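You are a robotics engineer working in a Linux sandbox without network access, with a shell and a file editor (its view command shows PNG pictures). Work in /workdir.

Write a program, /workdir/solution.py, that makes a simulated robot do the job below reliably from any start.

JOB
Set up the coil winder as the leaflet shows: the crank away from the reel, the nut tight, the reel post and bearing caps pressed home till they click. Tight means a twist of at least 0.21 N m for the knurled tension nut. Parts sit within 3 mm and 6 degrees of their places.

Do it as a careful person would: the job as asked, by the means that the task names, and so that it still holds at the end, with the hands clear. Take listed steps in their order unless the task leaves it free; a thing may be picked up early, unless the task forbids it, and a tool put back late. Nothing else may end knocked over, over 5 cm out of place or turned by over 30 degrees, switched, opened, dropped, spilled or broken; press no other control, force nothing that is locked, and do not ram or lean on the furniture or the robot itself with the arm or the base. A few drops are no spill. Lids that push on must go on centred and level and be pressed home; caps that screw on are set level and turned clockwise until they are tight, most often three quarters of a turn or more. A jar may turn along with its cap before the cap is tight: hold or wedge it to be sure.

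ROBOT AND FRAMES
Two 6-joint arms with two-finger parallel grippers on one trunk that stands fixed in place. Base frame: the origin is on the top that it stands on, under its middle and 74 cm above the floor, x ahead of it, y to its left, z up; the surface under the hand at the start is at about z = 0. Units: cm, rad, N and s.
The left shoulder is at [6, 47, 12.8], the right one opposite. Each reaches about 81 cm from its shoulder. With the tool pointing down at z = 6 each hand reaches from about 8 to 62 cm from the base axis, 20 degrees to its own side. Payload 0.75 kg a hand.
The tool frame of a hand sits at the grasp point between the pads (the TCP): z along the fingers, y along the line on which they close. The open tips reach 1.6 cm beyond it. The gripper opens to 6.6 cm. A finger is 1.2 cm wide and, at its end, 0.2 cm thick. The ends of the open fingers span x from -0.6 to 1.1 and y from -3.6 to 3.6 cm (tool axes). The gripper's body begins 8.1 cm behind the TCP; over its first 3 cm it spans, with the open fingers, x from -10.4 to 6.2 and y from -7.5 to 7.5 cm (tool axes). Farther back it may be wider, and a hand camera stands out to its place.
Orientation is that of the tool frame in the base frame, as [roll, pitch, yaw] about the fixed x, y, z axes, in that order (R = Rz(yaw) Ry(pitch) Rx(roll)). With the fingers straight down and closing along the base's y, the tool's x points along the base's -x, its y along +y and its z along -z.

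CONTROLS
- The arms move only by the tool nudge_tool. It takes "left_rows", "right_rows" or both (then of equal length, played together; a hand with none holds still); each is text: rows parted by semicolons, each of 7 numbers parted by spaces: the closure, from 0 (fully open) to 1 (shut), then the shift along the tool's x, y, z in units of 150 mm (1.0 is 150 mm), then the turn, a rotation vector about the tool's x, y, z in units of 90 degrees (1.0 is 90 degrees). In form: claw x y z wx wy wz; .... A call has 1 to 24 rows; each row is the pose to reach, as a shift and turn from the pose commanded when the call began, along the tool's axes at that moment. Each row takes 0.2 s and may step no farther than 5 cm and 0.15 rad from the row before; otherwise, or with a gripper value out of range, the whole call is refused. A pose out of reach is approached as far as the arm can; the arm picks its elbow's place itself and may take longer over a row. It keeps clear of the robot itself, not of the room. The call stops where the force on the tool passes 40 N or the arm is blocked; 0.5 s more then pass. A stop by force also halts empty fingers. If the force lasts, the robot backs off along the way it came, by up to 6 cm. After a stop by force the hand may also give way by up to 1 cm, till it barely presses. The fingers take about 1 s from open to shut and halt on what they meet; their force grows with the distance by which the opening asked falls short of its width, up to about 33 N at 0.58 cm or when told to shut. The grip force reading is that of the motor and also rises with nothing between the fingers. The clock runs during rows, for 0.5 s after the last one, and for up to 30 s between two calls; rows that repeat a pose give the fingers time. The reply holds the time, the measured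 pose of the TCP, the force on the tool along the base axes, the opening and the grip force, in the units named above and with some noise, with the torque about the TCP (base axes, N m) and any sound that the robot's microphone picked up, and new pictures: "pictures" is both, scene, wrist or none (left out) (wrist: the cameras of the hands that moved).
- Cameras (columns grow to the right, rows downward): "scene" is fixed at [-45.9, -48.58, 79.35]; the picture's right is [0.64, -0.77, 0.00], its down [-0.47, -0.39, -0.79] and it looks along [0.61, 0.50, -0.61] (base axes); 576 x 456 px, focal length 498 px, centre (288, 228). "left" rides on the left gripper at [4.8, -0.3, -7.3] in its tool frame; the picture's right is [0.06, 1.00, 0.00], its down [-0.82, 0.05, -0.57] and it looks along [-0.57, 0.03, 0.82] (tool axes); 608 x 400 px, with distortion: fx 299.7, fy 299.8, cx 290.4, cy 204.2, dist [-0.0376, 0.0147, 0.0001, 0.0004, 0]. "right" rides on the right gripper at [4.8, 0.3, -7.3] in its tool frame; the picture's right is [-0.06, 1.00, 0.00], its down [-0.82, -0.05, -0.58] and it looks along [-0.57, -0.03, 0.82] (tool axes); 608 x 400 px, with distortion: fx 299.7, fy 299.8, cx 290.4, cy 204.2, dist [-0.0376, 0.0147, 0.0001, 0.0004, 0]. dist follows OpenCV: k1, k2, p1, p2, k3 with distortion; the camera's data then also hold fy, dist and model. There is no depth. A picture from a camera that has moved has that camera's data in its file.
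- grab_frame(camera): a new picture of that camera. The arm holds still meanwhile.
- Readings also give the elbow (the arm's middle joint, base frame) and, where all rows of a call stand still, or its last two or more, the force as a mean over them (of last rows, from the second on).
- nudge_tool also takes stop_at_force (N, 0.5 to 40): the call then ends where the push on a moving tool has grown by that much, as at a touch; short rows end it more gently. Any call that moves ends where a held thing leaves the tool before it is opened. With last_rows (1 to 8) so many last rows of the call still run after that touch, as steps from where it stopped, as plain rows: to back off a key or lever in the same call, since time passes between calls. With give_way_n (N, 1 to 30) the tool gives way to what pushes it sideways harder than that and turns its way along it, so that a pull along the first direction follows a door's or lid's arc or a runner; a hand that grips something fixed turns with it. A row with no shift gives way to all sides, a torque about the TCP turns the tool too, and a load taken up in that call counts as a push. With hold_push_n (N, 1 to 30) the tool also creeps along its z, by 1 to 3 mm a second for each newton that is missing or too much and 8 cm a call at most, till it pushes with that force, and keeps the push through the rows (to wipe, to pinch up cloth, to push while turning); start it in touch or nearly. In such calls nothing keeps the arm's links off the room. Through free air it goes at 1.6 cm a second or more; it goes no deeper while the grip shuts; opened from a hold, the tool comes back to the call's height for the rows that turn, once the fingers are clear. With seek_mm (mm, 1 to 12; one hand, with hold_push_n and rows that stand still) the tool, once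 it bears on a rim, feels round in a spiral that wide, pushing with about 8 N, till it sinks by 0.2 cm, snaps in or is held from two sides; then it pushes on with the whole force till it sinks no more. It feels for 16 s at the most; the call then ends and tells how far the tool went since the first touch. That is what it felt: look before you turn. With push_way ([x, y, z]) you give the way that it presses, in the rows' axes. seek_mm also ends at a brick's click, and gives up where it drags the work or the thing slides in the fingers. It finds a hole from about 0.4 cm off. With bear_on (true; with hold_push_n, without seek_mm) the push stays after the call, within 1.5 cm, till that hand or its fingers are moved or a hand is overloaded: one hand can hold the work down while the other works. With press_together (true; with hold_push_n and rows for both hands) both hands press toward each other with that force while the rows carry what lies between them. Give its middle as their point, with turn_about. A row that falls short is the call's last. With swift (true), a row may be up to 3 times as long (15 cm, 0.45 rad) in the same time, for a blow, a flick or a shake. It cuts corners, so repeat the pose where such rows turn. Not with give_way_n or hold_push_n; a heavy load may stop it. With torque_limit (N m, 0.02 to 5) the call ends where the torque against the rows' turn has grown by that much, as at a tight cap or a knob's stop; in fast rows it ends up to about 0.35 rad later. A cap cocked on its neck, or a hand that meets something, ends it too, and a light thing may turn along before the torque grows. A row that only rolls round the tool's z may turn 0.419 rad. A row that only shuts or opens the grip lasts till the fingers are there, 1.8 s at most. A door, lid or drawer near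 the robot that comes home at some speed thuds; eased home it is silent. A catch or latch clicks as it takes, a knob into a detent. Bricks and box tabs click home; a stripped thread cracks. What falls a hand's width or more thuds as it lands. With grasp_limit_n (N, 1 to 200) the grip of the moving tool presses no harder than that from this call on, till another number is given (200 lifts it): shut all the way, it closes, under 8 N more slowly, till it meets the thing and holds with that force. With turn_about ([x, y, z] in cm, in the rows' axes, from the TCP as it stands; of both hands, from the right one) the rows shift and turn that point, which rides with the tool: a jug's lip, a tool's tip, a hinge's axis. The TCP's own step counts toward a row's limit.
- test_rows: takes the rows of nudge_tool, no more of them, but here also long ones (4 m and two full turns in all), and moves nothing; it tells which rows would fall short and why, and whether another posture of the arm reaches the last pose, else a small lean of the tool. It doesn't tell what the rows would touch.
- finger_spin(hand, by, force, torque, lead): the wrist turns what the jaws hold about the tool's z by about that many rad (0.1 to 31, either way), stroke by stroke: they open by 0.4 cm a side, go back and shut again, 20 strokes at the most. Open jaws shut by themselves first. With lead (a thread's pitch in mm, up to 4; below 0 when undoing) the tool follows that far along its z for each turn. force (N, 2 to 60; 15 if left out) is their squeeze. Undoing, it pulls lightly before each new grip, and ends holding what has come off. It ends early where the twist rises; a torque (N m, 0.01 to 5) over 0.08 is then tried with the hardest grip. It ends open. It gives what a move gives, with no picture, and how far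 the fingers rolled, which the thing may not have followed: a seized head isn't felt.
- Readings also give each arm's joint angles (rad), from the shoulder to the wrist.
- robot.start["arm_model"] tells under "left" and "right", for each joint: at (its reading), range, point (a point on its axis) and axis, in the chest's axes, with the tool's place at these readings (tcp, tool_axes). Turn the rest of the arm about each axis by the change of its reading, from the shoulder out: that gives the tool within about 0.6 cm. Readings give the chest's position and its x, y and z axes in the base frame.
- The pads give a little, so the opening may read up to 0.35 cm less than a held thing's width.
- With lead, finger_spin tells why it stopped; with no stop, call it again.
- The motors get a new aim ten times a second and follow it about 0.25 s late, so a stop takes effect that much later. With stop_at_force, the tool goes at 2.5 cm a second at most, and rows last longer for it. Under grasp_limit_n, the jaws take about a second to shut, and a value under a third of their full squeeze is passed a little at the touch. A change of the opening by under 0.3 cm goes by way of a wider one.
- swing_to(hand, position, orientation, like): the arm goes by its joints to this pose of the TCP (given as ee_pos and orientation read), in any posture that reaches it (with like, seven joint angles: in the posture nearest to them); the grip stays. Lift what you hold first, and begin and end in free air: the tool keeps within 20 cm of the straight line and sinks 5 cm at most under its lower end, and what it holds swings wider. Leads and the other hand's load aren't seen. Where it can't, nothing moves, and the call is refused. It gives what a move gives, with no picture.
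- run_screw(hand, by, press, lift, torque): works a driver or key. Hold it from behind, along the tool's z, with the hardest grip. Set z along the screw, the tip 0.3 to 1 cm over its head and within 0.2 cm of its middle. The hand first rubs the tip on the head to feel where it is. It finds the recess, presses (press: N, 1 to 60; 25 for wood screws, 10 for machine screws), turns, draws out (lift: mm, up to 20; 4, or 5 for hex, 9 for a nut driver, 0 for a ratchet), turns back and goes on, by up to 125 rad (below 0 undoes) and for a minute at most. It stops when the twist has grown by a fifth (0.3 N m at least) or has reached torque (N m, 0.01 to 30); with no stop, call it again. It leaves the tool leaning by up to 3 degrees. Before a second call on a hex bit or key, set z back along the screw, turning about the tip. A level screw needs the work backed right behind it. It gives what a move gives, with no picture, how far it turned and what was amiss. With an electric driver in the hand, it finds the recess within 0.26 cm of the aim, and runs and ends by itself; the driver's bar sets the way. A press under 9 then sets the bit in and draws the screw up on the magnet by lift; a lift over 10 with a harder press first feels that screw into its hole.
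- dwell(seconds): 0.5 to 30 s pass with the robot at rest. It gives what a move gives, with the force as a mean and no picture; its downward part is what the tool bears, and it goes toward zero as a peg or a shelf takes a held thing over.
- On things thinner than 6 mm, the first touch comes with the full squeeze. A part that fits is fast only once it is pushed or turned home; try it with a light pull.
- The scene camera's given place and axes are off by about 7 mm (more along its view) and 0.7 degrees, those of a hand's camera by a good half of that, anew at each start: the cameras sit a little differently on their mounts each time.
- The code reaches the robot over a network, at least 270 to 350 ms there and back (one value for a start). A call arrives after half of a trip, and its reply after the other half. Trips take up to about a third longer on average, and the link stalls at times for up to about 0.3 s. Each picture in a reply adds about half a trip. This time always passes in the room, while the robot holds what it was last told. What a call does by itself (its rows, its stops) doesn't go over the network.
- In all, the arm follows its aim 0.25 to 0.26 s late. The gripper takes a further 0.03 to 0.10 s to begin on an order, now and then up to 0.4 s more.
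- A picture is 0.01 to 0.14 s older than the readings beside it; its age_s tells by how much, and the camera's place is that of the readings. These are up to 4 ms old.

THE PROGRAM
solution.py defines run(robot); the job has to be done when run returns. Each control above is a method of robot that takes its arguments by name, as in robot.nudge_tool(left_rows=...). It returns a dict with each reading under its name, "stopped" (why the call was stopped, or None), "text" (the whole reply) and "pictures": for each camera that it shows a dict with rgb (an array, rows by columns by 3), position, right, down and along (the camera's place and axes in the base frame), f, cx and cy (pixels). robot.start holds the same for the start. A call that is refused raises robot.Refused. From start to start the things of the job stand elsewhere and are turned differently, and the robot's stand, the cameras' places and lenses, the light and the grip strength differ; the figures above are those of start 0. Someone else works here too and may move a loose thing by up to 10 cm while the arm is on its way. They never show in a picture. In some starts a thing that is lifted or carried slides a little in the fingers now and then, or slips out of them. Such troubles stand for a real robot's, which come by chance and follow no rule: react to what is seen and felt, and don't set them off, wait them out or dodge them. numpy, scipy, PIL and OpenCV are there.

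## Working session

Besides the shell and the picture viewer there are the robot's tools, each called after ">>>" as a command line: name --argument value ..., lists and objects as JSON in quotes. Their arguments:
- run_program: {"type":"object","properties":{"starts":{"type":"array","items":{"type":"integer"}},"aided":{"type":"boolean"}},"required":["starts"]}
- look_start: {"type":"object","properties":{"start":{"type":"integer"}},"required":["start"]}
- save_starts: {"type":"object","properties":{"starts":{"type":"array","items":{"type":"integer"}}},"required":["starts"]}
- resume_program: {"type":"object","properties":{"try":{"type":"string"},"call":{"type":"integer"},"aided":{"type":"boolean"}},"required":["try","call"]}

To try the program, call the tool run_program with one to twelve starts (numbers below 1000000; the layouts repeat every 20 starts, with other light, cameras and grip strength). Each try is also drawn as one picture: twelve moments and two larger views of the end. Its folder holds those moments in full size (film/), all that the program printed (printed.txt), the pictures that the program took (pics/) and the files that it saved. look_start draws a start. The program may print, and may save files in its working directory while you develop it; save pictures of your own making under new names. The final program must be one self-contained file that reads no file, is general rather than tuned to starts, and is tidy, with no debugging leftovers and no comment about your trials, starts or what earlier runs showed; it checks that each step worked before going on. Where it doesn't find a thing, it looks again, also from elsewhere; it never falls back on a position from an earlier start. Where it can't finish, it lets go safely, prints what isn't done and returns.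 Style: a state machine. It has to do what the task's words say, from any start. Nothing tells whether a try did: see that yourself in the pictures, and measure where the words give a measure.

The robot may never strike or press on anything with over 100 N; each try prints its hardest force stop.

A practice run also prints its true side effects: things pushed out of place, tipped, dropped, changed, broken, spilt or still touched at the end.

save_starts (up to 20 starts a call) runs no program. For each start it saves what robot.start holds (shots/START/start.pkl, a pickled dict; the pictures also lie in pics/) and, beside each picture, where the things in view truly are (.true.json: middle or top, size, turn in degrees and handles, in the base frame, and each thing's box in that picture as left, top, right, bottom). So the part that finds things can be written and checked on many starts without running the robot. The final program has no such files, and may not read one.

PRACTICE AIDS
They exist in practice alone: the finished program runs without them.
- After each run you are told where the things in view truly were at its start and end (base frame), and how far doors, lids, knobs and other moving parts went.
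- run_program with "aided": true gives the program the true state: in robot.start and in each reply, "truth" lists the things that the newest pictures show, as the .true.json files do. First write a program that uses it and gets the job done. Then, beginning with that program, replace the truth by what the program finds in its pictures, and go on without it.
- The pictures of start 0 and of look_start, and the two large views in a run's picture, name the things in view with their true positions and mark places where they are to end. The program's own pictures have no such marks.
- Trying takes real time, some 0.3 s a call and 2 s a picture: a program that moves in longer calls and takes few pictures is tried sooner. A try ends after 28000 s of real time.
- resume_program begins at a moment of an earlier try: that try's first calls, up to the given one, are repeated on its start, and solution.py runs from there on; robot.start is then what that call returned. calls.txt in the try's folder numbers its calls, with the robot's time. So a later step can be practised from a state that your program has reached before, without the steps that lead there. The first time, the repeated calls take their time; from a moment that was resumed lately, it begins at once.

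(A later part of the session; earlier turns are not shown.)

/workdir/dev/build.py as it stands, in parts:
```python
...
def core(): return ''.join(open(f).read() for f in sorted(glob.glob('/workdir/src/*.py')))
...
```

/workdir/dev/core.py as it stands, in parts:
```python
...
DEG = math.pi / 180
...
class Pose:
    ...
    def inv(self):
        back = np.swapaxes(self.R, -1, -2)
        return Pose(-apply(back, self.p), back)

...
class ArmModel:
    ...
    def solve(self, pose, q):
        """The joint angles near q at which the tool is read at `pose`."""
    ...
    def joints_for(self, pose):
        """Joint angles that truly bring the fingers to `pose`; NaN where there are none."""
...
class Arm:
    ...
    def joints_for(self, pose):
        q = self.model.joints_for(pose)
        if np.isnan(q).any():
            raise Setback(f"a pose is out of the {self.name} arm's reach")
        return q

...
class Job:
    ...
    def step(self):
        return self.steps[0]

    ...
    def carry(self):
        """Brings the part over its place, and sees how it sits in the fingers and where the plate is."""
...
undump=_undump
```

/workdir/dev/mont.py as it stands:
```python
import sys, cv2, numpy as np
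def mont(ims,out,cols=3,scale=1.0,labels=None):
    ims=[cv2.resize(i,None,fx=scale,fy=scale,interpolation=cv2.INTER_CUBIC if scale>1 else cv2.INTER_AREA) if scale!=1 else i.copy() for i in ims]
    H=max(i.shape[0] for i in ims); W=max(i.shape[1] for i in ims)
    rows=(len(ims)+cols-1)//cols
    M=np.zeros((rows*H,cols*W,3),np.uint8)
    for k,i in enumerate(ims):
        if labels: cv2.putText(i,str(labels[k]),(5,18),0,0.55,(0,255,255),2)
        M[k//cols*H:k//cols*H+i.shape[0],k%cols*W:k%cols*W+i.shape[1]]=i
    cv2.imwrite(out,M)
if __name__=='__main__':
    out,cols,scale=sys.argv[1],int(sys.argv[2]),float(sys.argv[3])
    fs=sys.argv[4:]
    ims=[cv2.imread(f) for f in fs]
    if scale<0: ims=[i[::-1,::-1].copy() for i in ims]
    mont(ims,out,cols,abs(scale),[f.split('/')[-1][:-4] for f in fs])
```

>>> run_program --starts '[4,6,9,11,12,14,15,16,18,1,13,17]' --aided true

```text
start 4: the program ran to its end; ended at 988 s after 362 calls; force stops 0; side effects: none; picture: runs/023_start4/film.png
truly, at the start (base frame, cm): winder upright middle [26.7, 14.1, 3.9], turned -97.0 degrees; winder upright middle [10.1, 14.0, 3.9], turned -35.0 degrees; crank mandrel middle [33.1, -29.1, 3.0], turned -90.0 degrees; cork brake disc middle [18.9, 23.4, 0.4], turned 158.0 degrees; copper wire reel middle [7.8, 33.4, 2.0], turned -98.0 degrees; blue collar middle [7.7, 21.1, 0.6], turned -33.0 degrees; guide pin middle [17.1, 17.1, 2.3], turned -168.0 degrees; guide roller middle [12.5, -20.5, 1.0], turned -141.0 degrees; guide pin middle [16.5, 5.0, 2.3], turned 163.0 degrees; guide roller middle [36.2, -49.7, 1.0], turned -140.0 degrees; bearing cap middle [26.2, -22.3, 0.9], turned -36.0 degrees; bearing cap middle [39.5, 3.1, 0.9], turned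 -140.0 degrees; reel post middle [41.6, 38.4, 4.7], turned -22.0 degrees; knurled tension nut middle [17.7, 30.3, 0.7], turned 167.0 degrees; adjustable spanner middle [54.5, -44.0, 0.8], turned -98.0 degrees; copper elbow middle [52.5, -60.0, 1.3], turned -50.0 degrees
truly, at the end (base frame, cm): winder upright middle [26.7, 14.1, 3.9], turned -97.0 degrees; winder upright middle [10.1, 14.0, 3.9], turned -35.0 degrees; crank mandrel middle [33.1, -29.1, 3.0], turned -90.0 degrees; cork brake disc middle [18.9, 23.4, 0.4], turned 158.0 degrees; copper wire reel middle [7.8, 33.4, 2.0], turned -98.0 degrees; blue collar middle [7.7, 21.1, 0.6], turned -33.0 degrees; guide pin middle [31.4, 1.6, 3.1], turned -66.0 degrees; guide roller middle [31.4, -5.4, 3.4], turned -161.0 degrees; guide pin middle [31.4, -5.4, 3.1], turned -137.0 degrees; guide roller middle [31.4, 1.7, 3.4], turned 64.0 degrees; bearing cap middle [26.2, -22.3, 0.9], turned -36.0 degrees; bearing cap middle [39.5, 3.1, 0.9], turned -140.0 degrees; reel post middle [12.8, -3.4, 1.1], turned 19.0 degrees; knurled tension nut middle [17.7, 30.3, 0.7], turned 167.0 degrees; g clamp middle [52.5, 40.0, 1.3], turned 82.0 degrees; adjustable spanner middle [54.5, -44.0, 0.8], turned -98.0 degrees
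Setback in state insert: the reel post did not go into its seat
No way was found to take the reel post; looking again.
No way was found to take the reel post; looking again.
Not done: reel post, cork brake disc, copper wire reel, blue collar, knurled tension nut, winder upright, winder upright, crank mandrel, bearing cap, bearing cap

start 6: the program ran to its end; ended at 356 s after 178 calls; force stops 0; side effects: cw roller1 is still touched; picture: runs/023_start6/film.png
truly, at the start (base frame, cm): winder upright middle [10.9, 14.0, 3.9], turned 102.0 degrees; winder upright middle [34.8, 35.3, 3.9], turned -143.0 degrees; crank mandrel middle [33.1, -29.1, 3.0], turned -90.0 degrees; cork brake disc middle [26.0, 45.0, 0.4], turned -179.0 degrees; copper wire reel middle [22.3, 25.8, 2.0], turned -82.0 degrees; blue collar middle [39.8, 42.1, 0.6], turned -117.0 degrees; guide pin middle [27.7, 37.3, 2.3], turned -106.0 degrees; guide roller middle [24.9, -24.4, 1.0], turned 90.0 degrees; guide pin middle [36.4, -17.6, 2.3], turned 137.0 degrees; guide roller middle [7.9, -5.0, 1.0], turned -130.0 degrees; bearing cap middle [24.4, -29.2, 0.9], turned -109.0 degrees; bearing cap middle [38.4, -11.0, 0.9], turned 147.0 degrees; reel post middle [22.3, 15.3, 4.7], turned -106.0 degrees; knurled tension nut middle [5.0, 22.3, 0.7], turned -138.0 degrees; adjustable spanner middle [54.5, -44.0, 0.8], turned -98.0 degrees; copper elbow middle [52.5, -60.0, 1.3], turned -50.0 degrees
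truly, at the end (base frame, cm): winder upright middle [10.9, 14.0, 3.9], turned 102.0 degrees; winder upright middle [34.8, 35.3, 3.9], turned -143.0 degrees; crank mandrel middle [33.1, -29.1, 3.0], turned -90.0 degrees; cork brake disc middle [26.0, 45.0, 0.4], turned -179.0 degrees; copper wire reel middle [22.3, 25.8, 2.0], turned -82.0 degrees; blue collar middle [39.8, 42.1, 0.6], turned -117.0 degrees; guide pin middle [31.4, 1.6, 3.1], turned -160.0 degrees; guide roller middle [31.4, 1.7, 3.4], turned -138.0 degrees; guide pin middle [31.4, -5.4, 3.1], turned -145.0 degrees; guide roller middle [31.2, -5.5, 8.0], turned 172.0 degrees; bearing cap middle [24.4, -29.2, 0.9], turned -109.0 degrees; bearing cap middle [38.4, -11.0, 0.9], turned 147.0 degrees; reel post middle [22.3, 15.3, 4.7], turned -106.0 degrees; knurled tension nut middle [5.0, 22.3, 0.7], turned -138.0 degrees; leaflet middle [55.8, -4.2, 13.3], turned -96.0 degrees; g clamp middle [52.5, 40.0, 1.3], turned 82.0 degrees
Setback in state insert: a pose is out of the right arm's reach
Setback in state insert: a pose is out of the right arm's reach
Setback in state insert: a pose is out of the right arm's reach
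Setback in state insert: a pose is out of the right arm's reach
Setback in state insert: a pose is out of the right arm's reach
Setback in state carry: a pose is out of the right arm's reach
Setback in state carry: a pose is out of the right arm's reach
Setback in state carry: a pose is out of the right arm's reach
Setback in state carry: a pose is out of the right arm's reach
Setback in state carry: a pose is out of the right arm's reach
Setback in state carry: a pose is out of the right arm's reach
Setback in state carry: a pose is out of the right arm's reach
Setback in state carry: a pose is out of the right arm's reach
Setback in state carry: a pose is out of the right arm's reach
Setback in state carry: a pose is out of the right arm's reach
Setback in state carry: a pose is out of the right arm's reach
Setback in state carry: a pose is out of the right arm's reach
Setback in state carry: a pose is out of the right arm's reach
Setback in state carry: a pose is out of the right arm's reach
Setback in state carry: a pose is out of the right arm's reach
Setback in state finish: a pose is out of the right arm's reach
Not done: guide roller, reel post, cork brake disc, copper wire reel, blue collar, knurled tension nut, winder upright, winder upright, crank mandrel, bearing cap, bearing cap

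start 9: the program ran to its end; ended at 394 s after 136 calls; force stops 0; side effects: none; picture: runs/023_start9/film.png
truly, at the start (base frame, cm): winder upright middle [30.9, 53.7, 3.9], turned -52.0 degrees; winder upright middle [19.0, 51.7, 3.9], turned -73.0 degrees; crank mandrel middle [33.1, -19.1, 3.0], turned -90.0 degrees; cork brake disc middle [6.5, 12.2, 0.4], turned -8.0 degrees; copper wire reel middle [8.2, 21.1, 2.0], turned -95.0 degrees; blue collar middle [20.2, 40.3, 0.6], turned -119.0 degrees; guide pin middle [38.0, 7.3, 2.3], turned 48.0 degrees; guide roller middle [12.6, -26.1, 1.0], turned 112.0 degrees; guide roller middle [26.3, -23.9, 1.0], turned 59.0 degrees; bearing cap middle [13.0, -1.0, 0.9], turned -172.0 degrees; bearing cap middle [42.1, -26.9, 0.9], turned -146.0 degrees; reel post middle [17.8, 31.6, 4.7], turned 44.0 degrees; knurled tension nut middle [40.3, 18.4, 0.7], turned -49.0 degrees; copper elbow middle [52.5, -50.0, 1.3], turned -50.0 degrees; adjustable spanner middle [54.5, -34.0, 0.8], turned -98.0 degrees; oil can middle [65.5, -42.0, 9.3], turned 70.0 degrees
truly, at the end (base frame, cm): winder upright middle [30.9, 53.7, 3.9], turned -52.0 degrees; winder upright middle [19.0, 51.7, 3.9], turned -73.0 degrees; crank mandrel middle [33.1, -19.1, 3.0], turned -90.0 degrees; cork brake disc middle [6.5, 12.2, 0.4], turned -8.0 degrees; copper wire reel middle [8.2, 21.1, 2.0], turned -95.0 degrees; blue collar middle [20.2, 40.3, 0.6], turned -119.0 degrees; guide pin middle [31.4, 11.6, 3.1], turned 176.0 degrees; guide roller middle [12.6, -26.1, 1.0], turned 112.0 degrees; guide pin middle [7.8, 36.4, 2.3], turned -43.0 degrees; guide roller middle [26.3, -23.9, 1.0], turned 59.0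 degrees; bearing cap middle [13.0, -1.0, 0.9], turned -172.0 degrees; bearing cap middle [42.1, -26.9, 0.9], turned -146.0 degrees; reel post middle [17.8, 31.6, 4.7], turned 44.0 degrees; knurled tension nut middle [40.3, 18.4, 0.7], turned -49.0 degrees; g clamp middle [52.5, 50.0, 1.3], turned 82.0 degrees; copper elbow middle [52.5, -50.0, 1.3], turned -50.0 degrees
Setback in state pick: the left arm stopped: out of reach
Setback in state pick: the left arm stopped: out of reach
Setback in state pick: the left arm stopped: out of reach
Setback in state pick: the left arm stopped: out of reach
Setback in state pick: the left arm stopped: out of reach
Setback in state pick: the left arm stopped: out of reach
Setback in state pick: the left arm stopped: out of reach
Setback in state pick: the left arm stopped: out of reach
Setback in state pick: the left arm stopped: out of reach
Not done: guide pin, guide roller, guide roller, reel post, cork brake disc, copper wire reel, blue collar, knurled tension nut, winder upright, winder upright, crank mandrel, bearing cap, bearing cap

start 11: the program ran to its end; ended at 1207 s after 620 calls; force stops 0; side effects: none; picture: runs/023_start11/film.png
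truly, at the start (base frame, cm): winder upright middle [41.1, 5.3, 3.9], turned 120.0 degrees; winder upright middle [11.6, -11.2, 3.9], turned 57.0 degrees; crank mandrel middle [33.1, -29.1, 3.0], turned -90.0 degrees; cork brake disc middle [39.6, -1.3, 0.4], turned -68.0 degrees; copper wire reel middle [37.8, 13.4, 2.0], turned 98.0 degrees; guide pin middle [30.5, 31.4, 2.3], turned 80.0 degrees; guide roller middle [37.1, -10.5, 1.0], turned -3.0 degrees; guide pin middle [36.1, 46.5, 2.3], turned -39.0 degrees; guide roller middle [38.7, -16.7, 1.0], turned -165.0 degrees; bearing cap middle [22.8, -48.9, 0.9], turned -71.0 degrees; reel post middle [38.0, 38.0, 4.7], turned 72.0 degrees; knurled tension nut middle [17.0, 27.6, 0.7], turned 150.0 degrees; leaflet middle [56.0, -4.2, 13.3], turned -89.0 degrees; g clamp middle [52.5, 40.0, 1.3], turned 82.0 degrees; grey felt pack middle [62.0, 27.0, 1.8], turned -93.0 degrees; red hook pack middle [62.2, 39.0, 1.8], turned -88.0 degrees
truly, at the end (base frame, cm): winder upright middle [23.6, -12.4, 4.7], turned 90.0 degrees; winder upright middle [23.6, -1.0, 4.7], turned 90.0 degrees; crank mandrel middle [23.7, -8.2, 7.7], turned -90.0 degrees; copper wire reel middle [28.8, 8.6, 5.6], turned 155.0 degrees; blue collar middle [28.8, 8.6, 8.2], turned 108.0 degrees; guide pin middle [31.4, -5.4, 3.1], turned -145.0 degrees; guide roller middle [31.4, -5.3, 3.4], turned 58.0 degrees; guide pin middle [31.4, 1.6, 3.1], turned -56.0 degrees; guide roller middle [31.4, 1.6, 3.4], turned 162.0 degrees; bearing cap middle [23.6, -1.0, 8.7], turned 90.0 degrees; bearing cap middle [23.6, -12.4, 8.7], turned 90.0 degrees; knurled tension nut middle [28.8, 8.6, 9.5], turned 135.0 degrees; g clamp middle [52.5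, 40.0, 1.3], turned 82.0 degrees; adjustable spanner middle [54.5, -44.0, 0.8], turned -98.0 degrees; yellow bead pack middle [54.5, 56.5, 1.8], turned 5.0 degrees; copper elbow middle [52.5, -60.0, 1.3], turned -50.0 degrees
Setback in state insert: the guide pin did not go into its seat
Setback in state pick: the right arm stopped: out of reach
Setback in state pick: the right arm stopped: out of reach
The coil winder is set up.

start 12: the program ran to its end; ended at 1026 s after 542 calls; force stops 0; side effects: none; picture: runs/023_start12/film.png
truly, at the start (base frame, cm): winder upright middle [14.2, 11.8, 3.9], turned 50.0 degrees; winder upright middle [20.6, 42.5, 3.9], turned 178.0 degrees; crank mandrel middle [33.1, -19.1, 3.0], turned -90.0 degrees; cork brake disc middle [39.5, 18.8, 0.4], turned -69.0 degrees; copper wire reel middle [24.7, 28.3, 2.0], turned -162.0 degrees; blue collar middle [23.3, 35.8, 0.6], turned 95.0 degrees; guide pin middle [7.5, 31.1, 2.3], turned -145.0 degrees; guide roller middle [14.1, -3.0, 1.0], turned -134.0 degrees; guide pin middle [7.3, 13.1, 2.3], turned 153.0 degrees; guide roller middle [7.3, -24.5, 1.0], turned 50.0 degrees; bearing cap middle [42.7, -20.1, 0.9], turned -168.0 degrees; bearing cap middle [9.0, -17.4, 0.9], turned -131.0 degrees; reel post middle [41.7, 49.0, 4.7], turned -169.0 degrees; knurled tension nut middle [50.0, 36.1, 0.7], turned 2.0 degrees; copper elbow middle [52.5, -50.0, 1.3], turned -50.0 degrees; adjustable spanner middle [54.5, -34.0, 0.8], turned -98.0 degrees
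truly, at the end (base frame, cm): winder upright middle [23.6, 9.0, 4.7], turned 90.0 degrees; winder upright middle [23.6, -2.4, 4.7], turned -90.0 degrees; crank mandrel middle [23.6, 1.8, 7.7], turned -90.0 degrees; cork brake disc middle [28.8, 18.6, 3.2], turned 24.0 degrees; copper wire reel middle [28.8, 18.6, 5.6], turned -174.0 degrees; blue collar middle [28.8, 18.6, 8.2], turned -70.0 degrees; guide pin middle [31.4, 4.6, 3.1], turned -139.0 degrees; guide roller middle [31.4, 11.6, 3.4], turned 166.0 degrees; guide pin middle [31.4, 11.6, 3.1], turned 113.0 degrees; guide roller middle [31.4, 4.6, 3.4], turned -132.0 degrees; bearing cap middle [23.6, -2.4, 8.7], turned 90.0 degrees; bearing cap middle [23.6, 9.0, 8.7], turned 90.0 degrees; reel post middle [28.8, 18.6, 5.6], turned 180.0 degrees; knurled tension nut middle [28.8, 18.6, 9.5], turned 173.0 degrees; copper elbow middle [52.5, -50.0, 1.3], turned -50.0 degrees; g clamp middle [52.5, 50.0, 1.3], turned 82.0 degrees
The coil winder is set up.

start 14: the program ran to its end; ended at 290 s after 88 calls; force stops 0; side effects: none; picture: runs/023_start14/film.png
truly, at the start (base frame, cm): winder upright middle [17.4, 22.2, 3.9], turned -4.0 degrees; winder upright middle [13.3, 14.6, 3.9], turned 11.0 degrees; crank mandrel middle [33.1, -29.1, 3.0], turned -90.0 degrees; cork brake disc middle [42.0, 0.9, 0.4], turned -145.0 degrees; copper wire reel middle [39.1, 38.7, 2.0], turned -105.0 degrees; blue collar middle [17.5, 28.3, 0.6], turned -159.0 degrees; guide pin middle [7.6, 9.3, 2.3], turned 113.0 degrees; guide roller middle [15.0, -35.7, 1.0], turned -162.0 degrees; guide pin middle [10.4, 20.3, 2.3], turned -9.0 degrees; guide roller middle [24.2, -33.6, 1.0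], turned 172.0 degrees; bearing cap middle [10.0, -10.4, 0.9], turned -71.0 degrees; reel post middle [23.0, 28.3, 4.7], turned 79.0 degrees; knurled tension nut middle [19.2, 45.5, 0.7], turned 40.0 degrees; leaflet middle [57.1, -4.6, 13.3], turned -90.0 degrees; g clamp middle [52.5, 40.0, 1.3], turned 82.0 degrees; grey felt pack middle [62.0, 27.0, 1.8], turned -93.0 degrees
truly, at the end (base frame, cm): winder upright middle [17.4, 22.2, 3.9], turned -4.0 degrees; winder upright middle [13.3, 14.6, 3.9], turned 11.0 degrees; crank mandrel middle [33.1, -29.1, 3.0], turned -90.0 degrees; cork brake disc middle [42.0, 0.9, 0.4], turned -145.0 degrees; copper wire reel middle [39.1, 38.7, 2.0], turned -105.0 degrees; blue collar middle [17.5, 28.3, 0.6], turned -159.0 degrees; guide pin middle [7.6, 9.3, 2.3], turned 113.0 degrees; guide roller middle [15.0, -35.7, 1.0], turned -162.0 degrees; guide pin middle [10.4, 20.3, 2.3], turned -9.0 degrees; guide roller middle [24.2, -33.6, 1.0], turned 172.0 degrees; bearing cap middle [33.3, -48.4, 0.9], turned -20.0 degrees; bearing cap middle [10.0, -10.4, 0.9], turned -71.0 degrees; reel post middle [23.0, 28.3, 4.7], turned 79.0 degrees; knurled tension nut middle [19.2, 45.5, 0.7], turned 40.0 degrees; g clamp middle [52.5, 40.0, 1.3], turned 82.0 degrees; adjustable spanner middle [54.5, -44.0, 0.8], turned -98.0 degrees
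Setback in state choose: the left arm stopped: out of reach
Setback in state choose: the left arm stopped: out of reach
Setback in state choose: the left arm stopped: out of reach
Setback in state choose: the left arm stopped: out of reach
Setback in state choose: the left arm stopped: out of reach
Setback in state choose: the left arm stopped: out of reach
Setback in state choose: the left arm stopped: out of reach
Setback in state choose: the left arm stopped: out of reach
Setback in state choose: the left arm stopped: out of reach
Setback in state choose: the left arm stopped: out of reach
Not done: guide pin, guide pin, guide roller, guide roller, reel post, cork brake disc, copper wire reel, blue collar, knurled tension nut, winder upright, winder upright, crank mandrel, bearing cap, bearing cap

start 15: the program ran to its end; ended at 1214 s after 592 calls; force stops 0; side effects: none; picture: runs/023_start15/film.png
truly, at the start (base frame, cm): winder upright middle [11.3, 3.3, 3.9], turned 157.0 degrees; winder upright middle [1.9, 34.1, 3.9], turned -75.0 degrees; crank mandrel middle [33.1, -29.1, 3.0], turned -90.0 degrees; cork brake disc middle [28.6, 35.8, 0.4], turned -83.0 degrees; copper wire reel middle [20.0, 24.2, 2.0], turned -81.0 degrees; guide pin middle [37.9, 12.4, 2.3], turned 9.0 degrees; guide roller middle [39.8, -16.1, 1.0], turned 173.0 degrees; guide pin middle [37.9, 36.7, 2.3], turned 68.0 degrees; guide roller middle [22.5, -22.4, 1.0], turned -84.0 degrees; bearing cap middle [4.8, -22.4, 0.9], turned -133.0 degrees; bearing cap middle [15.5, -3.5, 0.9], turned -132.0 degrees; reel post middle [36.3, -9.9, 4.7], turned -46.0 degrees; knurled tension nut middle [22.3, 36.5, 0.7], turned 167.0 degrees; leaflet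 middle [54.7, -0.6, 13.3], turned -88.0 degrees; grey felt pack middle [62.0, 27.0, 1.8], turned -93.0 degrees; g clamp middle [52.5, 40.0, 1.3], turned 82.0 degrees
truly, at the end (base frame, cm): winder upright middle [23.6, -1.0, 4.7], turned 90.0 degrees; winder upright middle [1.9, 34.1, 3.9], turned -75.0 degrees; crank mandrel middle [33.1, -29.1, 3.0], turned -90.0 degrees; copper wire reel middle [28.8, 8.6, 5.6], turned -75.0 degrees; blue collar middle [28.8, 8.6, 8.2], turned 160.0 degrees; guide roller middle [31.4, -5.4, 3.4], turned 144.0 degrees; guide roller middle [31.4, 1.6, 3.4], turned 19.0 degrees; bearing cap middle [4.8, -22.4, 0.9], turned -133.0 degrees; bearing cap middle [15.5, -3.5, 0.9], turned -132.0 degrees; knurled tension nut middle [28.8, 8.6, 9.5], turned 119.0 degrees; g clamp middle [52.5, 40.0, 1.3], turned 82.0 degrees; adjustable spanner middle [54.5, -44.0, 0.8], turned -98.0 degrees; yellow bead pack middle [54.5, 56.5, 1.8], turned 5.0 degrees; copper elbow middle [52.5, -60.0, 1.3], turned -50.0 degrees; red hook pack middle [62.2, 39.0, 1.8], turned -88.0 degrees; oil can middle [65.5, -52.0, 9.3], turned 70.0 degrees
Setback in state insert: the cork brake disc did not go into its seat
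Setback in state pick: the left arm stopped: out of reach
Setback in state pick: the left arm stopped: out of reach
Setback in state pick: the left arm stopped: out of reach
Setback in state pick: the left arm stopped: out of reach
Setback in state pick: the left arm stopped: out of reach
Setback in state pick: the left arm stopped: out of reach
Setback in state pick: the left arm stopped: out of reach
Setback in state pick: the left arm stopped: out of reach
Setback in state pick: the left arm stopped: out of reach
Setback in state pick: the left arm stopped: out of reach
Not done: winder upright, crank mandrel, bearing cap, bearing cap

start 16: the program ran to its end; ended at 1029 s after 564 calls; force stops 0; side effects: none; picture: runs/023_start16/film.png
truly, at the start (base frame, cm): winder upright middle [13.3, 19.9, 3.9], turned 60.0 degrees; winder upright middle [42.6, 37.7, 3.9], turned -136.0 degrees; crank mandrel middle [33.1, -29.1, 3.0], turned -90.0 degrees; cork brake disc middle [21.9, 16.9, 0.4], turned 2.0 degrees; copper wire reel middle [17.6, 30.5, 2.0], turned -71.0 degrees; blue collar middle [27.6, 43.4, 0.6], turned -13.0 degrees; guide pin middle [20.4, 47.6, 2.3], turned 96.0 degrees; guide roller middle [21.8, -40.2, 1.0], turned 128.0 degrees; guide pin middle [36.6, -12.3, 2.3], turned -82.0 degrees; guide roller middle [43.8, -36.0, 1.0], turned 23.0 degrees; bearing cap middle [7.2, -26.0, 0.9], turned -35.0 degrees; bearing cap middle [39.3, -6.2, 0.9], turned -81.0 degrees; reel post middle [20.0, 38.2, 4.7], turned -179.0 degrees; knurled tension nut middle [38.5, -0.4, 0.7], turned 8.0 degrees; adjustable spanner middle [54.5, -44.0, 0.8], turned -98.0 degrees; copper elbow middle [52.5, -60.0, 1.3], turned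 -50.0 degrees
truly, at the end (base frame, cm): winder upright middle [23.6, -1.0, 4.7], turned 90.0 degrees; winder upright middle [23.6, -12.4, 4.7], turned 90.0 degrees; crank mandrel middle [23.6, -8.3, 7.7], turned -90.0 degrees; cork brake disc middle [28.8, 8.6, 3.2], turned 49.0 degrees; copper wire reel middle [28.8, 8.6, 5.6], turned -76.0 degrees; blue collar middle [28.8, 8.6, 8.2], turned -57.0 degrees; guide pin middle [31.4, 1.6, 3.1], turned 56.0 degrees; guide roller middle [31.4, -5.4, 3.4], turned 128.0 degrees; guide roller middle [31.4, 1.6, 3.4], turned -152.0 degrees; bearing cap middle [23.6, -1.0, 8.7], turned -90.0 degrees; bearing cap middle [23.6, -12.4, 8.7], turned -90.0 degrees; knurled tension nut middle [28.8, 8.6, 9.5], turned -67.0 degrees; g clamp middle [52.5, 40.0, 1.3], turned 82.0 degrees; adjustable spanner middle [54.5, -44.0, 0.8], turned -98.0 degrees; copper elbow middle [52.5, -60.0, 1.3], turned -50.0 degrees; yellow bead pack middle [54.5, 56.5, 1.8], turned 5.0 degrees
The coil winder is set up.

start 18: the program ran to its end; ended at 1016 s after 561 calls; force stops 0; side effects: none; picture: runs/023_start18/film.png
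truly, at the start (base frame, cm): winder upright middle [17.4, 16.5, 3.9], turned 126.0 degrees; winder upright middle [13.1, -1.4, 3.9], turned 161.0 degrees; crank mandrel middle [33.1, -29.1, 3.0], turned -90.0 degrees; cork brake disc middle [4.3, 14.6, 0.4], turned -166.0 degrees; copper wire reel middle [38.2, 12.0, 2.0], turned -31.0 degrees; blue collar middle [7.4, 22.9, 0.6], turned -51.0 degrees; guide pin middle [29.2, 35.1, 2.3], turned -71.0 degrees; guide roller middle [26.3, -32.2, 1.0], turned 112.0 degrees; guide pin middle [43.2, 30.3, 2.3], turned -1.0 degrees; guide roller middle [42.3, -45.5, 1.0], turned -78.0 degrees; bearing cap middle [12.7, -10.0, 0.9], turned 13.0 degrees; bearing cap middle [23.8, -44.1, 0.9], turned 158.0 degrees; reel post middle [39.9, 40.3, 4.7], turned 118.0 degrees; knurled tension nut middle [44.1, 23.4, 0.7], turned 88.0 degrees; adjustable spanner middle [54.5, -44.0, 0.8], turned -98.0 degrees; copper elbow middle [52.5, -60.0, 1.3], turned -50.0 degrees
truly, at the end (base frame, cm): winder upright middle [23.6, -1.0, 4.7], turned 90.0 degrees; winder upright middle [23.6, -12.4, 4.7], turned -90.0 degrees; crank mandrel middle [23.7, -8.3, 7.7], turned -90.0 degrees; copper wire reel middle [28.8, 8.6, 5.6], turned -50.0 degrees; blue collar middle [28.8, 8.6, 8.2], turned -21.0 degrees; guide pin middle [31.4, 1.6, 3.1], turned -87.0 degrees; guide roller middle [31.4, -5.3, 3.4], turned -175.0 degrees; guide pin middle [31.4, -5.4, 3.1], turned -64.0 degrees; guide roller middle [31.4, 1.6, 3.4], turned -145.0 degrees; bearing cap middle [23.6, -1.0, 8.7], turned 90.0 degrees; bearing cap middle [23.6, -12.4, 8.7], turned -90.0 degrees; knurled tension nut middle [28.8, 8.6, 9.5], turned -171.0 degrees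; g clamp middle [52.5, 40.0, 1.3], turned 82.0 degrees; adjustable spanner middle [54.5, -44.0, 0.8], turned -98.0 degrees; yellow bead pack middle [54.5, 56.5, 1.8], turned 5.0 degrees; copper elbow middle [52.5, -60.0, 1.3], turned -50.0 degrees
The coil winder is set up.

start 1: the program ran to its end; ended at 1090 s after 573 calls; force stops 0; side effects: none; picture: runs/023_start1/film.png
truly, at the start (base frame, cm): winder upright middle [31.0, 46.9, 3.9], turned -32.0 degrees; crank mandrel middle [33.1, -29.1, 3.0], turned -90.0 degrees; cork brake disc middle [13.7, -6.4, 0.4], turned -9.0 degrees; copper wire reel middle [30.5, 36.3, 2.0], turned 107.0 degrees; blue collar middle [48.0, 24.5, 0.6], turned -104.0 degrees; guide pin middle [16.3, 0.0, 2.3], turned 164.0 degrees; guide roller middle [40.2, -16.7, 1.0], turned -150.0 degrees; guide roller middle [11.4, -19.5, 1.0], turned -110.0 degrees; bearing cap middle [37.6, -9.6, 0.9], turned 82.0 degrees; bearing cap middle [22.5, -43.8, 0.9], turned -58.0 degrees; reel post middle [36.3, 11.0, 4.7], turned -110.0 degrees; knurled tension nut middle [3.7, 33.5, 0.7], turned 10.0 degrees; leaflet middle [55.9, -5.7, 13.3], turned -97.0 degrees; g clamp middle [52.5, 40.0, 1.3], turned 82.0 degrees; grey felt pack middle [62.0, 27.0, 1.8], turned -93.0 degrees
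truly, at the end (base frame, cm): winder upright middle [23.6, -1.0, 4.7], turned -90.0 degrees; winder upright middle [23.6, -12.4, 4.7], turned -90.0 degrees; crank mandrel middle [23.7, -8.2, 7.7], turned -90.0 degrees; cork brake disc middle [28.8, 8.6, 3.2], turned -81.0 degrees; copper wire reel middle [28.8, 8.6, 5.6], turned 97.0 degrees; blue collar middle [28.8, 8.6, 8.2], turned -64.0 degrees; guide roller middle [31.4, -5.4, 3.4], turned 132.0 degrees; guide pin middle [31.4, 1.6, 3.1], turned 138.0 degrees; guide roller middle [31.4, 1.7, 3.4], turned 12.0 degrees; bearing cap middle [23.6, -12.4, 8.7], turned -90.0 degrees; bearing cap middle [23.6, -1.0, 8.7], turned -90.0 degrees; knurled tension nut middle [28.8, 8.6, 9.5], turned 29.0 degrees; g clamp middle [52.5, 40.0, 1.3], turned 82.0 degrees; adjustable spanner middle [54.5, -44.0, 0.8], turned -98.0 degrees; yellow bead pack middle [54.5, 56.5, 1.8], turned 5.0 degrees; copper elbow middle [52.5, -60.0, 1.3], turned -50.0 degrees
The coil winder is set up.

start 13: the program ran to its end; ended at 423 s after 185 calls; force stops 0; side effects: none; picture: runs/023_start13/film.png
truly, at the start (base frame, cm): winder upright middle [40.4, 8.7, 3.9], turned -96.0 degrees; winder upright middle [40.9, 14.7, 2.0], turned 10.0 degrees; crank mandrel middle [33.1, -24.1, 3.0], turned -90.0 degrees; cork brake disc middle [17.6, 30.1, 0.4], turned 74.0 degrees; copper wire reel middle [23.8, 39.7, 2.0], turned 102.0 degrees; blue collar middle [40.3, 44.6, 0.6], turned 86.0 degrees; guide pin middle [43.6, 30.3, 0.6], turned -86.0 degrees; guide roller middle [34.5, -38.8, 1.0], turned 165.0 degrees; guide pin middle [22.1, 18.6, 2.3], turned 50.0 degrees; guide roller middle [15.6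, -12.9, 1.0], turned 158.0 degrees; bearing cap middle [21.9, -17.9, 0.9], turned 84.0 degrees; bearing cap middle [16.3, -28.8, 0.9], turned 158.0 degrees; reel post middle [16.3, 21.7, 4.7], turned 4.0 degrees; knurled tension nut middle [30.3, 49.0, 0.7], turned -92.0 degrees; copper elbow middle [52.5, -55.0, 1.3], turned -50.0 degrees; adjustable spanner middle [54.5, -39.0, 0.8], turned -98.0 degrees
truly, at the end (base frame, cm): winder upright middle [40.4, 8.7, 3.9], turned -96.0 degrees; winder upright middle [40.9, 14.7, 2.0], turned 10.0 degrees; crank mandrel middle [33.1, -24.1, 3.0], turned -90.0 degrees; cork brake disc middle [17.6, 30.1, 0.4], turned 74.0 degrees; copper wire reel middle [23.8, 39.7, 2.0], turned 102.0 degrees; blue collar middle [40.3, 44.6, 0.6], turned 86.0 degrees; guide pin middle [31.4, -0.4, 3.1], turned -111.0 degrees; guide roller middle [34.5, -38.8, 1.0], turned 165.0 degrees; guide pin middle [31.4, 6.6, 3.1], turned 46.0 degrees; guide roller middle [15.6, -12.9, 1.0], turned 158.0 degrees; bearing cap middle [21.9, -17.9, 0.9], turned 84.0 degrees; bearing cap middle [16.3, -28.8, 0.9], turned 158.0 degrees; reel post middle [16.3, 21.7, 4.7], turned 4.0 degrees; knurled tension nut middle [30.3, 49.0, 0.7], turned -92.0 degrees; g clamp middle [52.5, 45.0, 1.3], turned 82.0 degrees; adjustable spanner middle [54.5, -39.0, 0.8], turned -98.0 degrees
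Setback in state carry: a pose is out of the right arm's reach
Setback in state carry: a pose is out of the right arm's reach
Setback in state carry: a pose is out of the right arm's reach
Setback in state carry: a pose is out of the right arm's reach
Setback in state carry: a pose is out of the right arm's reach
Setback in state carry: a pose is out of the right arm's reach
Setback in state carry: a pose is out of the right arm's reach
Setback in state carry: a pose is out of the right arm's reach
Setback in state carry: a pose is out of the right arm's reach
Setback in state carry: a pose is out of the right arm's reach
Setback in state carry: a pose is out of the right arm's reach
Setback in state carry: a pose is out of the right arm's reach
Setback in state carry: a pose is out of the right arm's reach
Setback in state carry: a pose is out of the right arm's reach
Setback in state carry: a pose is out of the right arm's reach
Setback in state carry: a pose is out of the right arm's reach
Setback in state carry: a pose is out of the right arm's reach
Not done: guide pin, guide roller, guide roller, reel post, cork brake disc, copper wire reel, blue collar, knurled tension nut, winder upright, winder upright, crank mandrel, bearing cap, bearing cap

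start 17: the program ran to its end; ended at 949 s after 343 calls; force stops 0; side effects: none; picture: runs/023_start17/film.png
truly, at the start (base frame, cm): winder upright middle [38.4, -0.9, 3.9], turned -89.0 degrees; winder upright middle [13.4, 17.7, 3.9], turned 157.0 degrees; crank mandrel middle [33.1, -29.1, 3.0], turned -90.0 degrees; cork brake disc middle [8.7, -2.9, 0.4], turned -15.0 degrees; copper wire reel middle [23.5, 31.2, 2.0], turned 84.0 degrees; blue collar middle [33.2, 40.7, 0.6], turned -141.0 degrees; guide pin middle [14.5, 27.7, 2.3], turned -115.0 degrees; guide roller middle [36.5, -14.3, 1.0], turned 155.0 degrees; guide roller middle [10.6, -22.6, 1.0], turned 19.0 degrees; bearing cap middle [24.1, -35.8, 0.9], turned 127.0 degrees; bearing cap middle [33.0, -46.3, 0.9], turned -9.0 degrees; reel post middle [41.6, -3.5, 1.1], turned 67.0 degrees; knurled tension nut middle [39.5, 9.8, 0.7], turned 66.0 degrees; leaflet middle [56.8, -5.2, 13.3], turned -84.0 degrees; grey felt pack middle [62.0, 27.0, 1.8], turned -93.0 degrees; adjustable spanner middle [54.5, -44.0, 0.8], turned -98.0 degrees
truly, at the end (base frame, cm): winder upright middle [13.9, -9.4, 3.9], turned 70.0 degrees; winder upright middle [13.4, 17.7, 3.9], turned 157.0 degrees; crank mandrel middle [33.1, -29.1, 3.0], turned -90.0 degrees; cork brake disc middle [8.7, -2.9, 0.4], turned -15.0 degrees; copper wire reel middle [23.5, 31.2, 2.0], turned 84.0 degrees; blue collar middle [33.2, 40.7, 0.6], turned -141.0 degrees; guide pin middle [31.4, 1.6, 3.1], turned -110.0 degrees; guide roller middle [31.4, -5.3, 3.4], turned -149.0 degrees; guide pin middle [31.4, -5.4, 3.1], turned -180.0 degrees; guide roller middle [31.4, 1.6, 3.4], turned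 -131.0 degrees; bearing cap middle [24.1, -35.8, 0.9], turned 127.0 degrees; bearing cap middle [33.0, -46.3, 0.9], turned -9.0 degrees; reel post middle [41.6, -3.5, 1.1], turned 67.0 degrees; knurled tension nut middle [39.5, 9.8, 0.7], turned 66.0 degrees; g clamp middle [52.5, 40.0, 1.3], turned 82.0 degrees; adjustable spanner middle [54.5, -44.0, 0.8], turned -98.0 degrees
No way was found to take the reel post; looking again.
No way was found to take the reel post; looking again.
No way was found to take the reel post; looking again.
Not done: reel post, cork brake disc, copper wire reel, blue collar, knurled tension nut, winder upright, winder upright, crank mandrel, bearing cap, bearing cap
```

```bash
cd /workdir; cat /tmp/o0; ./n 023_start6 115 175 | head -40; echo; ./n 023_start13 60 170 "has" | head -60
```

```text
2  ller l 2.1 0/0; ller r 3.0 10/10; ight l 11.6 10/10 (19s) ->[  8 -19] t90 ight l 5.3 35/55 ->[12  8] t0  cap l 3.0 0/0 ->[12  0] t0
42   pin l 2.0 35/55; ller l 2.1 0/0; ller r 3.0 10/10; ight l 6.9 0/0 (15s) ->[14 12] t90 ight l 3.6 45/45 ->[14  0] t0  cap l 3.0 0/0 ->[12  0] t0
116 254s sunk -0.06 [0.32 0.63 -0.63 0.47 -0.24 -0.26] [0.1, 1.8, 12.3] 0
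117 255s pressed [0.4 0.86 -0.61 0.47 -0.24 -0.26] [-3.4, -4.7, 5.3] 0
121 262s check 0.85 79 [-0.06 0.5 -0.14 -0.77 0.48 0.06] T[1.76 2.2 0.] y-138.0 t0
121 262s == plan guide roller right 4.07 3.20 4.80 lean 35.00 35.00 True [31.12 -5.52 2.4]
122 279s look 0.79 122 [0.65 -0.34 -0. 0. 0. 0.] T[0.98 -1.52 0.02] y-130.0 t0
128 286s between 0.54 123 [0.01 0.43 -0.01 0. 0. 0.] T[0.98 -1.52 0.02] y-130.0 t0
130 289s closed 3.06 33.30 [-0.18 1.07 -0.9 0.12 -0.11 0.17]
132 295s expected T[2.82 2.63 -0.4] y172.0 t0 lean 34.96 [0.01 0.57 -0.82] 3.06
132 295s held [0.2 0.23 0.21 0.13 0.36 0.37 0.45 0.52 0.45 0.17 0.19 0.21 0.15 0.13 0.28 0.26 0.28 0.26 0.32 0.1] [-1.87 -0.12 0.96 -0.05 0.33 0.04]
132 295s plate 0.98 74 [0.64 -0.42 -0. 0. -0. -0.01]
134 298s SETBACK insert a pose is out of the right arm's reach
136 301s expected T[2.78 0.35 -0.51] y172.0 t1 lean 35.48 [0.01 0.58 -0.81] 3.06
136 301s held [0.32 0.21 0.21 0.35 0.37 0.15 0.5 0.47 0.45 0.49 0.38 0.26 0.34 0.25 0.21 0.1 0.28 0.3 0.3 0.29] [-0.04 0.02 0.43 -0.04 0.65 0.03]
136 301s plate 0.91 79 [0.1 -0.37 -0. 0. -0. -0.01]
137 302s SETBACK insert a pose is out of the right arm's reach
139 306s expected T[2.76 0.24 -0.43] y172.0 t1 lean 35.93 [0.01 0.59 -0.81] 3.06
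139 306s held [0.26 0.22 0.19 0.35 0.43 0.18 0.52 0.54 0.45 0.46 0.38 0.22 0.28 0.24 0.15 0.1 0.24 0.26 0.3 0.25] [-0.01 -0.02 0.25 -0.03 0.58 0.02]
139 306s plate 0.94 80 [-0.01 -0.28 -0. 0. -0. -0.]
139 306s SETBACK insert a pose is out of the right arm's reach
141 310s expected T[2.04 0.19 -0.49] y172.0 t1 lean 36.31 [0.01 0.59 -0.81] 3.06
141 310s held [0.22 0.26 0.19 0.25 0.54 0.2 0.56 0.58 0.42 0.46 0.45 0.23 0.28 0.19 0.32 0.02 0.26 0.21 0.27 0.22] [0.08 -0.02 0.04 0.03 0.47 -0.02]
141 310s plate 0.96 79 [0.31 -0.49 -0. 0. -0. -0.01]
145 314s settled [0.59 0.12 0.7 -0.06 0.02 0.06]
145 314s SETBACK insert a pose is out of the right arm's reach
147 317s expected T[2.41 0.21 0.15] y172.0 t2 lean 36.94 [0.01 0.6 -0.8] 3.06
147 317s held [0.18 0.26 0.17 0.3 0.53 0.1 0.58 0.59 0.51 0.44 0.49 0.16 0.27 0.26 0.27 0.12 0.29 0.19 0.32 0.3] [0.12 0.01 -0.24 -0.07 0.29 0.05]
147 317s plate 0.97 82 [0.19 -0.27 -0. 0. -0. -0.]
150 321s SETBACK insert a pose is out of the right arm's reach
151 322s SETBACK carry a pose is out of the right arm's reach
152 324s SETBACK carry a pose is out of the right arm's reach
153 326s SETBACK carry a pose is out of the right arm's reach
153 326s SETBACK carry a pose is out of the right arm's reach
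153 326s SETBACK carry a pose is out of the right arm's reach
153 326s SETBACK carry a pose is out of the right arm's reach
153 326s SETBACK carry a pose is out of the right arm's reach
153 326s SETBACK carry a pose is out of the right arm's reach
153 326s SETBACK carry a pose is out of the right arm's reach
153 326s SETBACK carry a pose is out of the right arm's reach
153 326s SETBACK carry a pose is out of the right arm's reach
153 326s SETBACK carry a pose is out of the right arm's reach

60 184s between 0.84 90 [0.35 0.29 0. 0. -0. -0.] T[-9.22 3.67 -0.01] y50.0 t0
62 186s closed 1.03 32.50 [-0.38 0.69 -2.25 0.12 0.02 0.23]
64 191s expected T[-8.25 4.85 0.34] y47.0 t0 lean 0.10 [0. -0. -1.] 1.03
64 191s held [0.26 0.35 0.54 0.56 0.7 0.65 0.88 0.88 0.73 0.75 0.43 0.43 0.3 0.46 0.41 0.43 0.39 0.37 0.39 0.43] [-0.18 0.07 -0.21 0.29 0.53 -0.01]
64 191s plate 1.00 44 [-0.02 0.06 0. 0. 0. -0.01]
68 195s settled [0.09 -1.66 1.74 -0.25 -0.36 0.14]
73 201s sunk -0.00 [0.54 -0.76 -0. -0.09 -0.19 0.14] [0.6, 0.1, 13.5] 0
74 202s pressed [0.56 -0.29 -0.12 -0.04 -0.16 0.26] [-3.1, 5.6, 6.5] 0
78 208s check 0.82 65 [0.01 0.04 -0.44 -0.17 -0.26 -0.] T[-8.01 4.67 0.] y46.0 t0
106 288s examined guide pin 0.65 guide pin 0.76 [45.25 22.29 0.6]
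106 288s == plan guide pin left 4.72 1.20 2.80 lean 0.01 0.00 False [11.84 0.79 0.6]
108 300s look 0.92 84 [-0.35 0.27 0. -0. 0. 0.14] T[-10.18 5.83 -0.05] y116.0 t90
114 307s between 0.90 83 [0.16 -0.16 0.01 -0. 0. -0.06] T[-10.18 5.83 -0.05] y116.0 t90
116 310s closed 1.06 31.70 [0.21 0.21 0.84 -0.11 0.09 0.03]
119 319s expected T[-7.76 2.5 0.11] y-109.0 t90 lean 0.76 [0. -0.01 -1.] 1.06
119 319s held [0.37 0.32 0.38 0.4 0.79 0.79 0.92 0.92 0.8 0.8 0.65 0.62 0.54 0.52 0.46 0.46 0.41 0.45 0.41 0.27] [0.28 0.12 -0.32 0.01 -0.29 0.2]
124 325s set down -0.01
127 329s == plan guide pin right 2.76 1.20 2.80 lean 35.00 55.00 True [32.13 -0.87 0.8]
129 341s look 0.58 90 [3.73 1.55 -0. 0. 0. -0.16] T[-9.71 3.51 0.] y-109.0 t90
135 348s between 0.75 90 [-2.18 0.63 0.01 -0. -0. 0.06] T[-9.71 3.51 0.] y-109.0 t90
137 351s closed 1.06 32.10 [-0.47 -0.52 -0.3 0.21 0.5 -0.14]
139 358s expected T[-6.19 3.98 -2.76] y-111.0 t177 lean 54.02 [0.8 -0.15 -0.59] 1.06
139 358s held [0.28 0.14 0.4 0.19 0.38 0.13 0.64 0.68 0.53 0.6 0.52 0.49 0.06 0.47 0.06 0.24 0.12 0.3 0.04 0.38] [-1.1 0.53 -0.92 -0.24 0.75 -0.34]
139 358s plate 0.95 27 [-0.11 0.16 0. -0. -0. -0.01]
143 362s settled [0. -0.02 -0.42 -0.15 -0.05 0.33]
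144 364s sunk 1.82 [0.34 0.71 18.18 0.4 -0.51 0.3] [-1.9, 2.7, 8.9] 0
147 370s sunk 1.85 [1.43 2.05 18.5 0.67 -0.42 0.2] [-3.7, -11.1, 9.1] 0
150 377s sunk 1.81 [1.09 2.3 18.12 0.99 -0.57 0.24] [-4.0, -10.8, 11.6] 0
153 381s expected T[-5.41 3.8 -2.39] y-111.0 t179 lean 53.28 [0.79 -0.14 -0.6] 1.06
153 381s held [0.37 0.32 0.42 0.59 0.69 0.68 0.74 0.74 0.62 0.48 0.69 0.4 0.83 0.5 0.15 0.38 0.18 0.3 0.25 0.42] [-1.99 -0.44 6.61 -0.05 0.36 -0.07]
153 381s SETBACK carry a pose is out of the right arm's reach
154 383s SETBACK carry a pose is out of the right arm's reach
155 384s SETBACK carry a pose is out of the right arm's reach
156 385s SETBACK carry a pose is out of the right arm's reach
157 386s SETBACK carry a pose is out of the right arm's reach
158 387s SETBACK carry a pose is out of the right arm's reach
159 388s SETBACK carry a pose is out of the right arm's reach
160 389s SETBACK carry a pose is out of the right arm's reach
161 390s SETBACK carry a pose is out of the right arm's reach
162 391s SETBACK carry a pose is out of the right arm's reach
163 392s SETBACK carry a pose is out of the right arm's reach
164 393s SETBACK carry a pose is out of the right arm's reach
165 394s SETBACK carry a pose is out of the right arm's reach
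166 395s SETBACK carry a pose is out of the right arm's reach
167 396s SETBACK carry a pose is out of the right arm's reach
168 397s SETBACK carry a pose is out of the right arm's reach
169 398s SETBACK carry a pose is out of the right arm's reach
```

```bash
cd /workdir && cat > dev/t.py <<'E'
from lg import *
for run in ('023_start6','023_start13'):
  fs=sorted(glob.glob(f'/workdir/runs/{run}/ck/*carry.pkl'))
  for f in (fs[-20 if run[-1]=='6' else -19],fs[-1]):
    j=core.undump(f,None); a=j.move.arm; m=a.model
    t=j.move.target@a.held.inv()+(j.step.depth+1.8)*Z
    print(os.path.basename(f),a.q,m.joints_for(t),m.solve(t,a.q),m.joints_for(j.move.target@j.move.hold),m.errors[:6]/DEG)
E
./py dev/t.py; ls runs/023_start13/dbg | tail -8;  ls runs/023_start6/dbg | tail -8
```

```text
0106_12_examine.jpg
0108_13_look_guide_pin.jpg
0114_14_between_guide_pin.jpg
0119_15_held_guide_pin.jpg
0129_16_look_guide_pin.jpg
0135_17_between_guide_pin.jpg
0139_18_held_guide_pin.jpg
0153_19_held_guide_pin.jpg
0121_11_check_guide_roller.jpg
0122_12_look_guide_roller.jpg
0128_13_between_guide_roller.jpg
0132_14_held_guide_roller.jpg
0136_15_held_guide_roller.jpg
0139_16_held_guide_roller.jpg
0141_17_held_guide_roller.jpg
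0147_18_held_guide_roller.jpgTraceback (most recent call last):
  File "/workdir/dev/t.py", line 4, in <module>
    for f in (fs[-20 if run[-1]=='6' else -19],fs[-1]):
              ~~^^^^^^^^^^^^^^^^^^^^^^^^^^^^^^
IndexError: list index out of range
```

```bash
cd /workdir && sed -i 's/for f in (fs.*/for f in fs[-1:]:/' dev/t.py; ./py dev/t.py; python3 dev/mont.py v/m.jpg 3 0.5 runs/023_start13/dbg/01{29,35,39,53}* runs/023_start6/dbg/01{32,47}*
```

```text
0153_carry.pkl [ 0.901  0.109  1.71   0.454  0.822 -0.929] [nan nan nan nan nan nan] [ 0.861  0.227  1.896  0.727  0.618 -1.216] [ 0.91   0.326  1.922  0.714  0.478 -1.284] [-1.722 -0.377 -0.252  2.966  2.926  0.053]
0169_carry.pkl [ 1.389  0.654  1.362 -0.953  1.318 -1.13 ] [nan nan nan nan nan nan] [ 1.393  0.647  1.361 -0.978  1.316 -1.202] [ 1.397  0.723  1.381 -0.993  1.291 -1.051] [-0.098 -0.007  0.293 -1.848 -0.846 -3.439]
```

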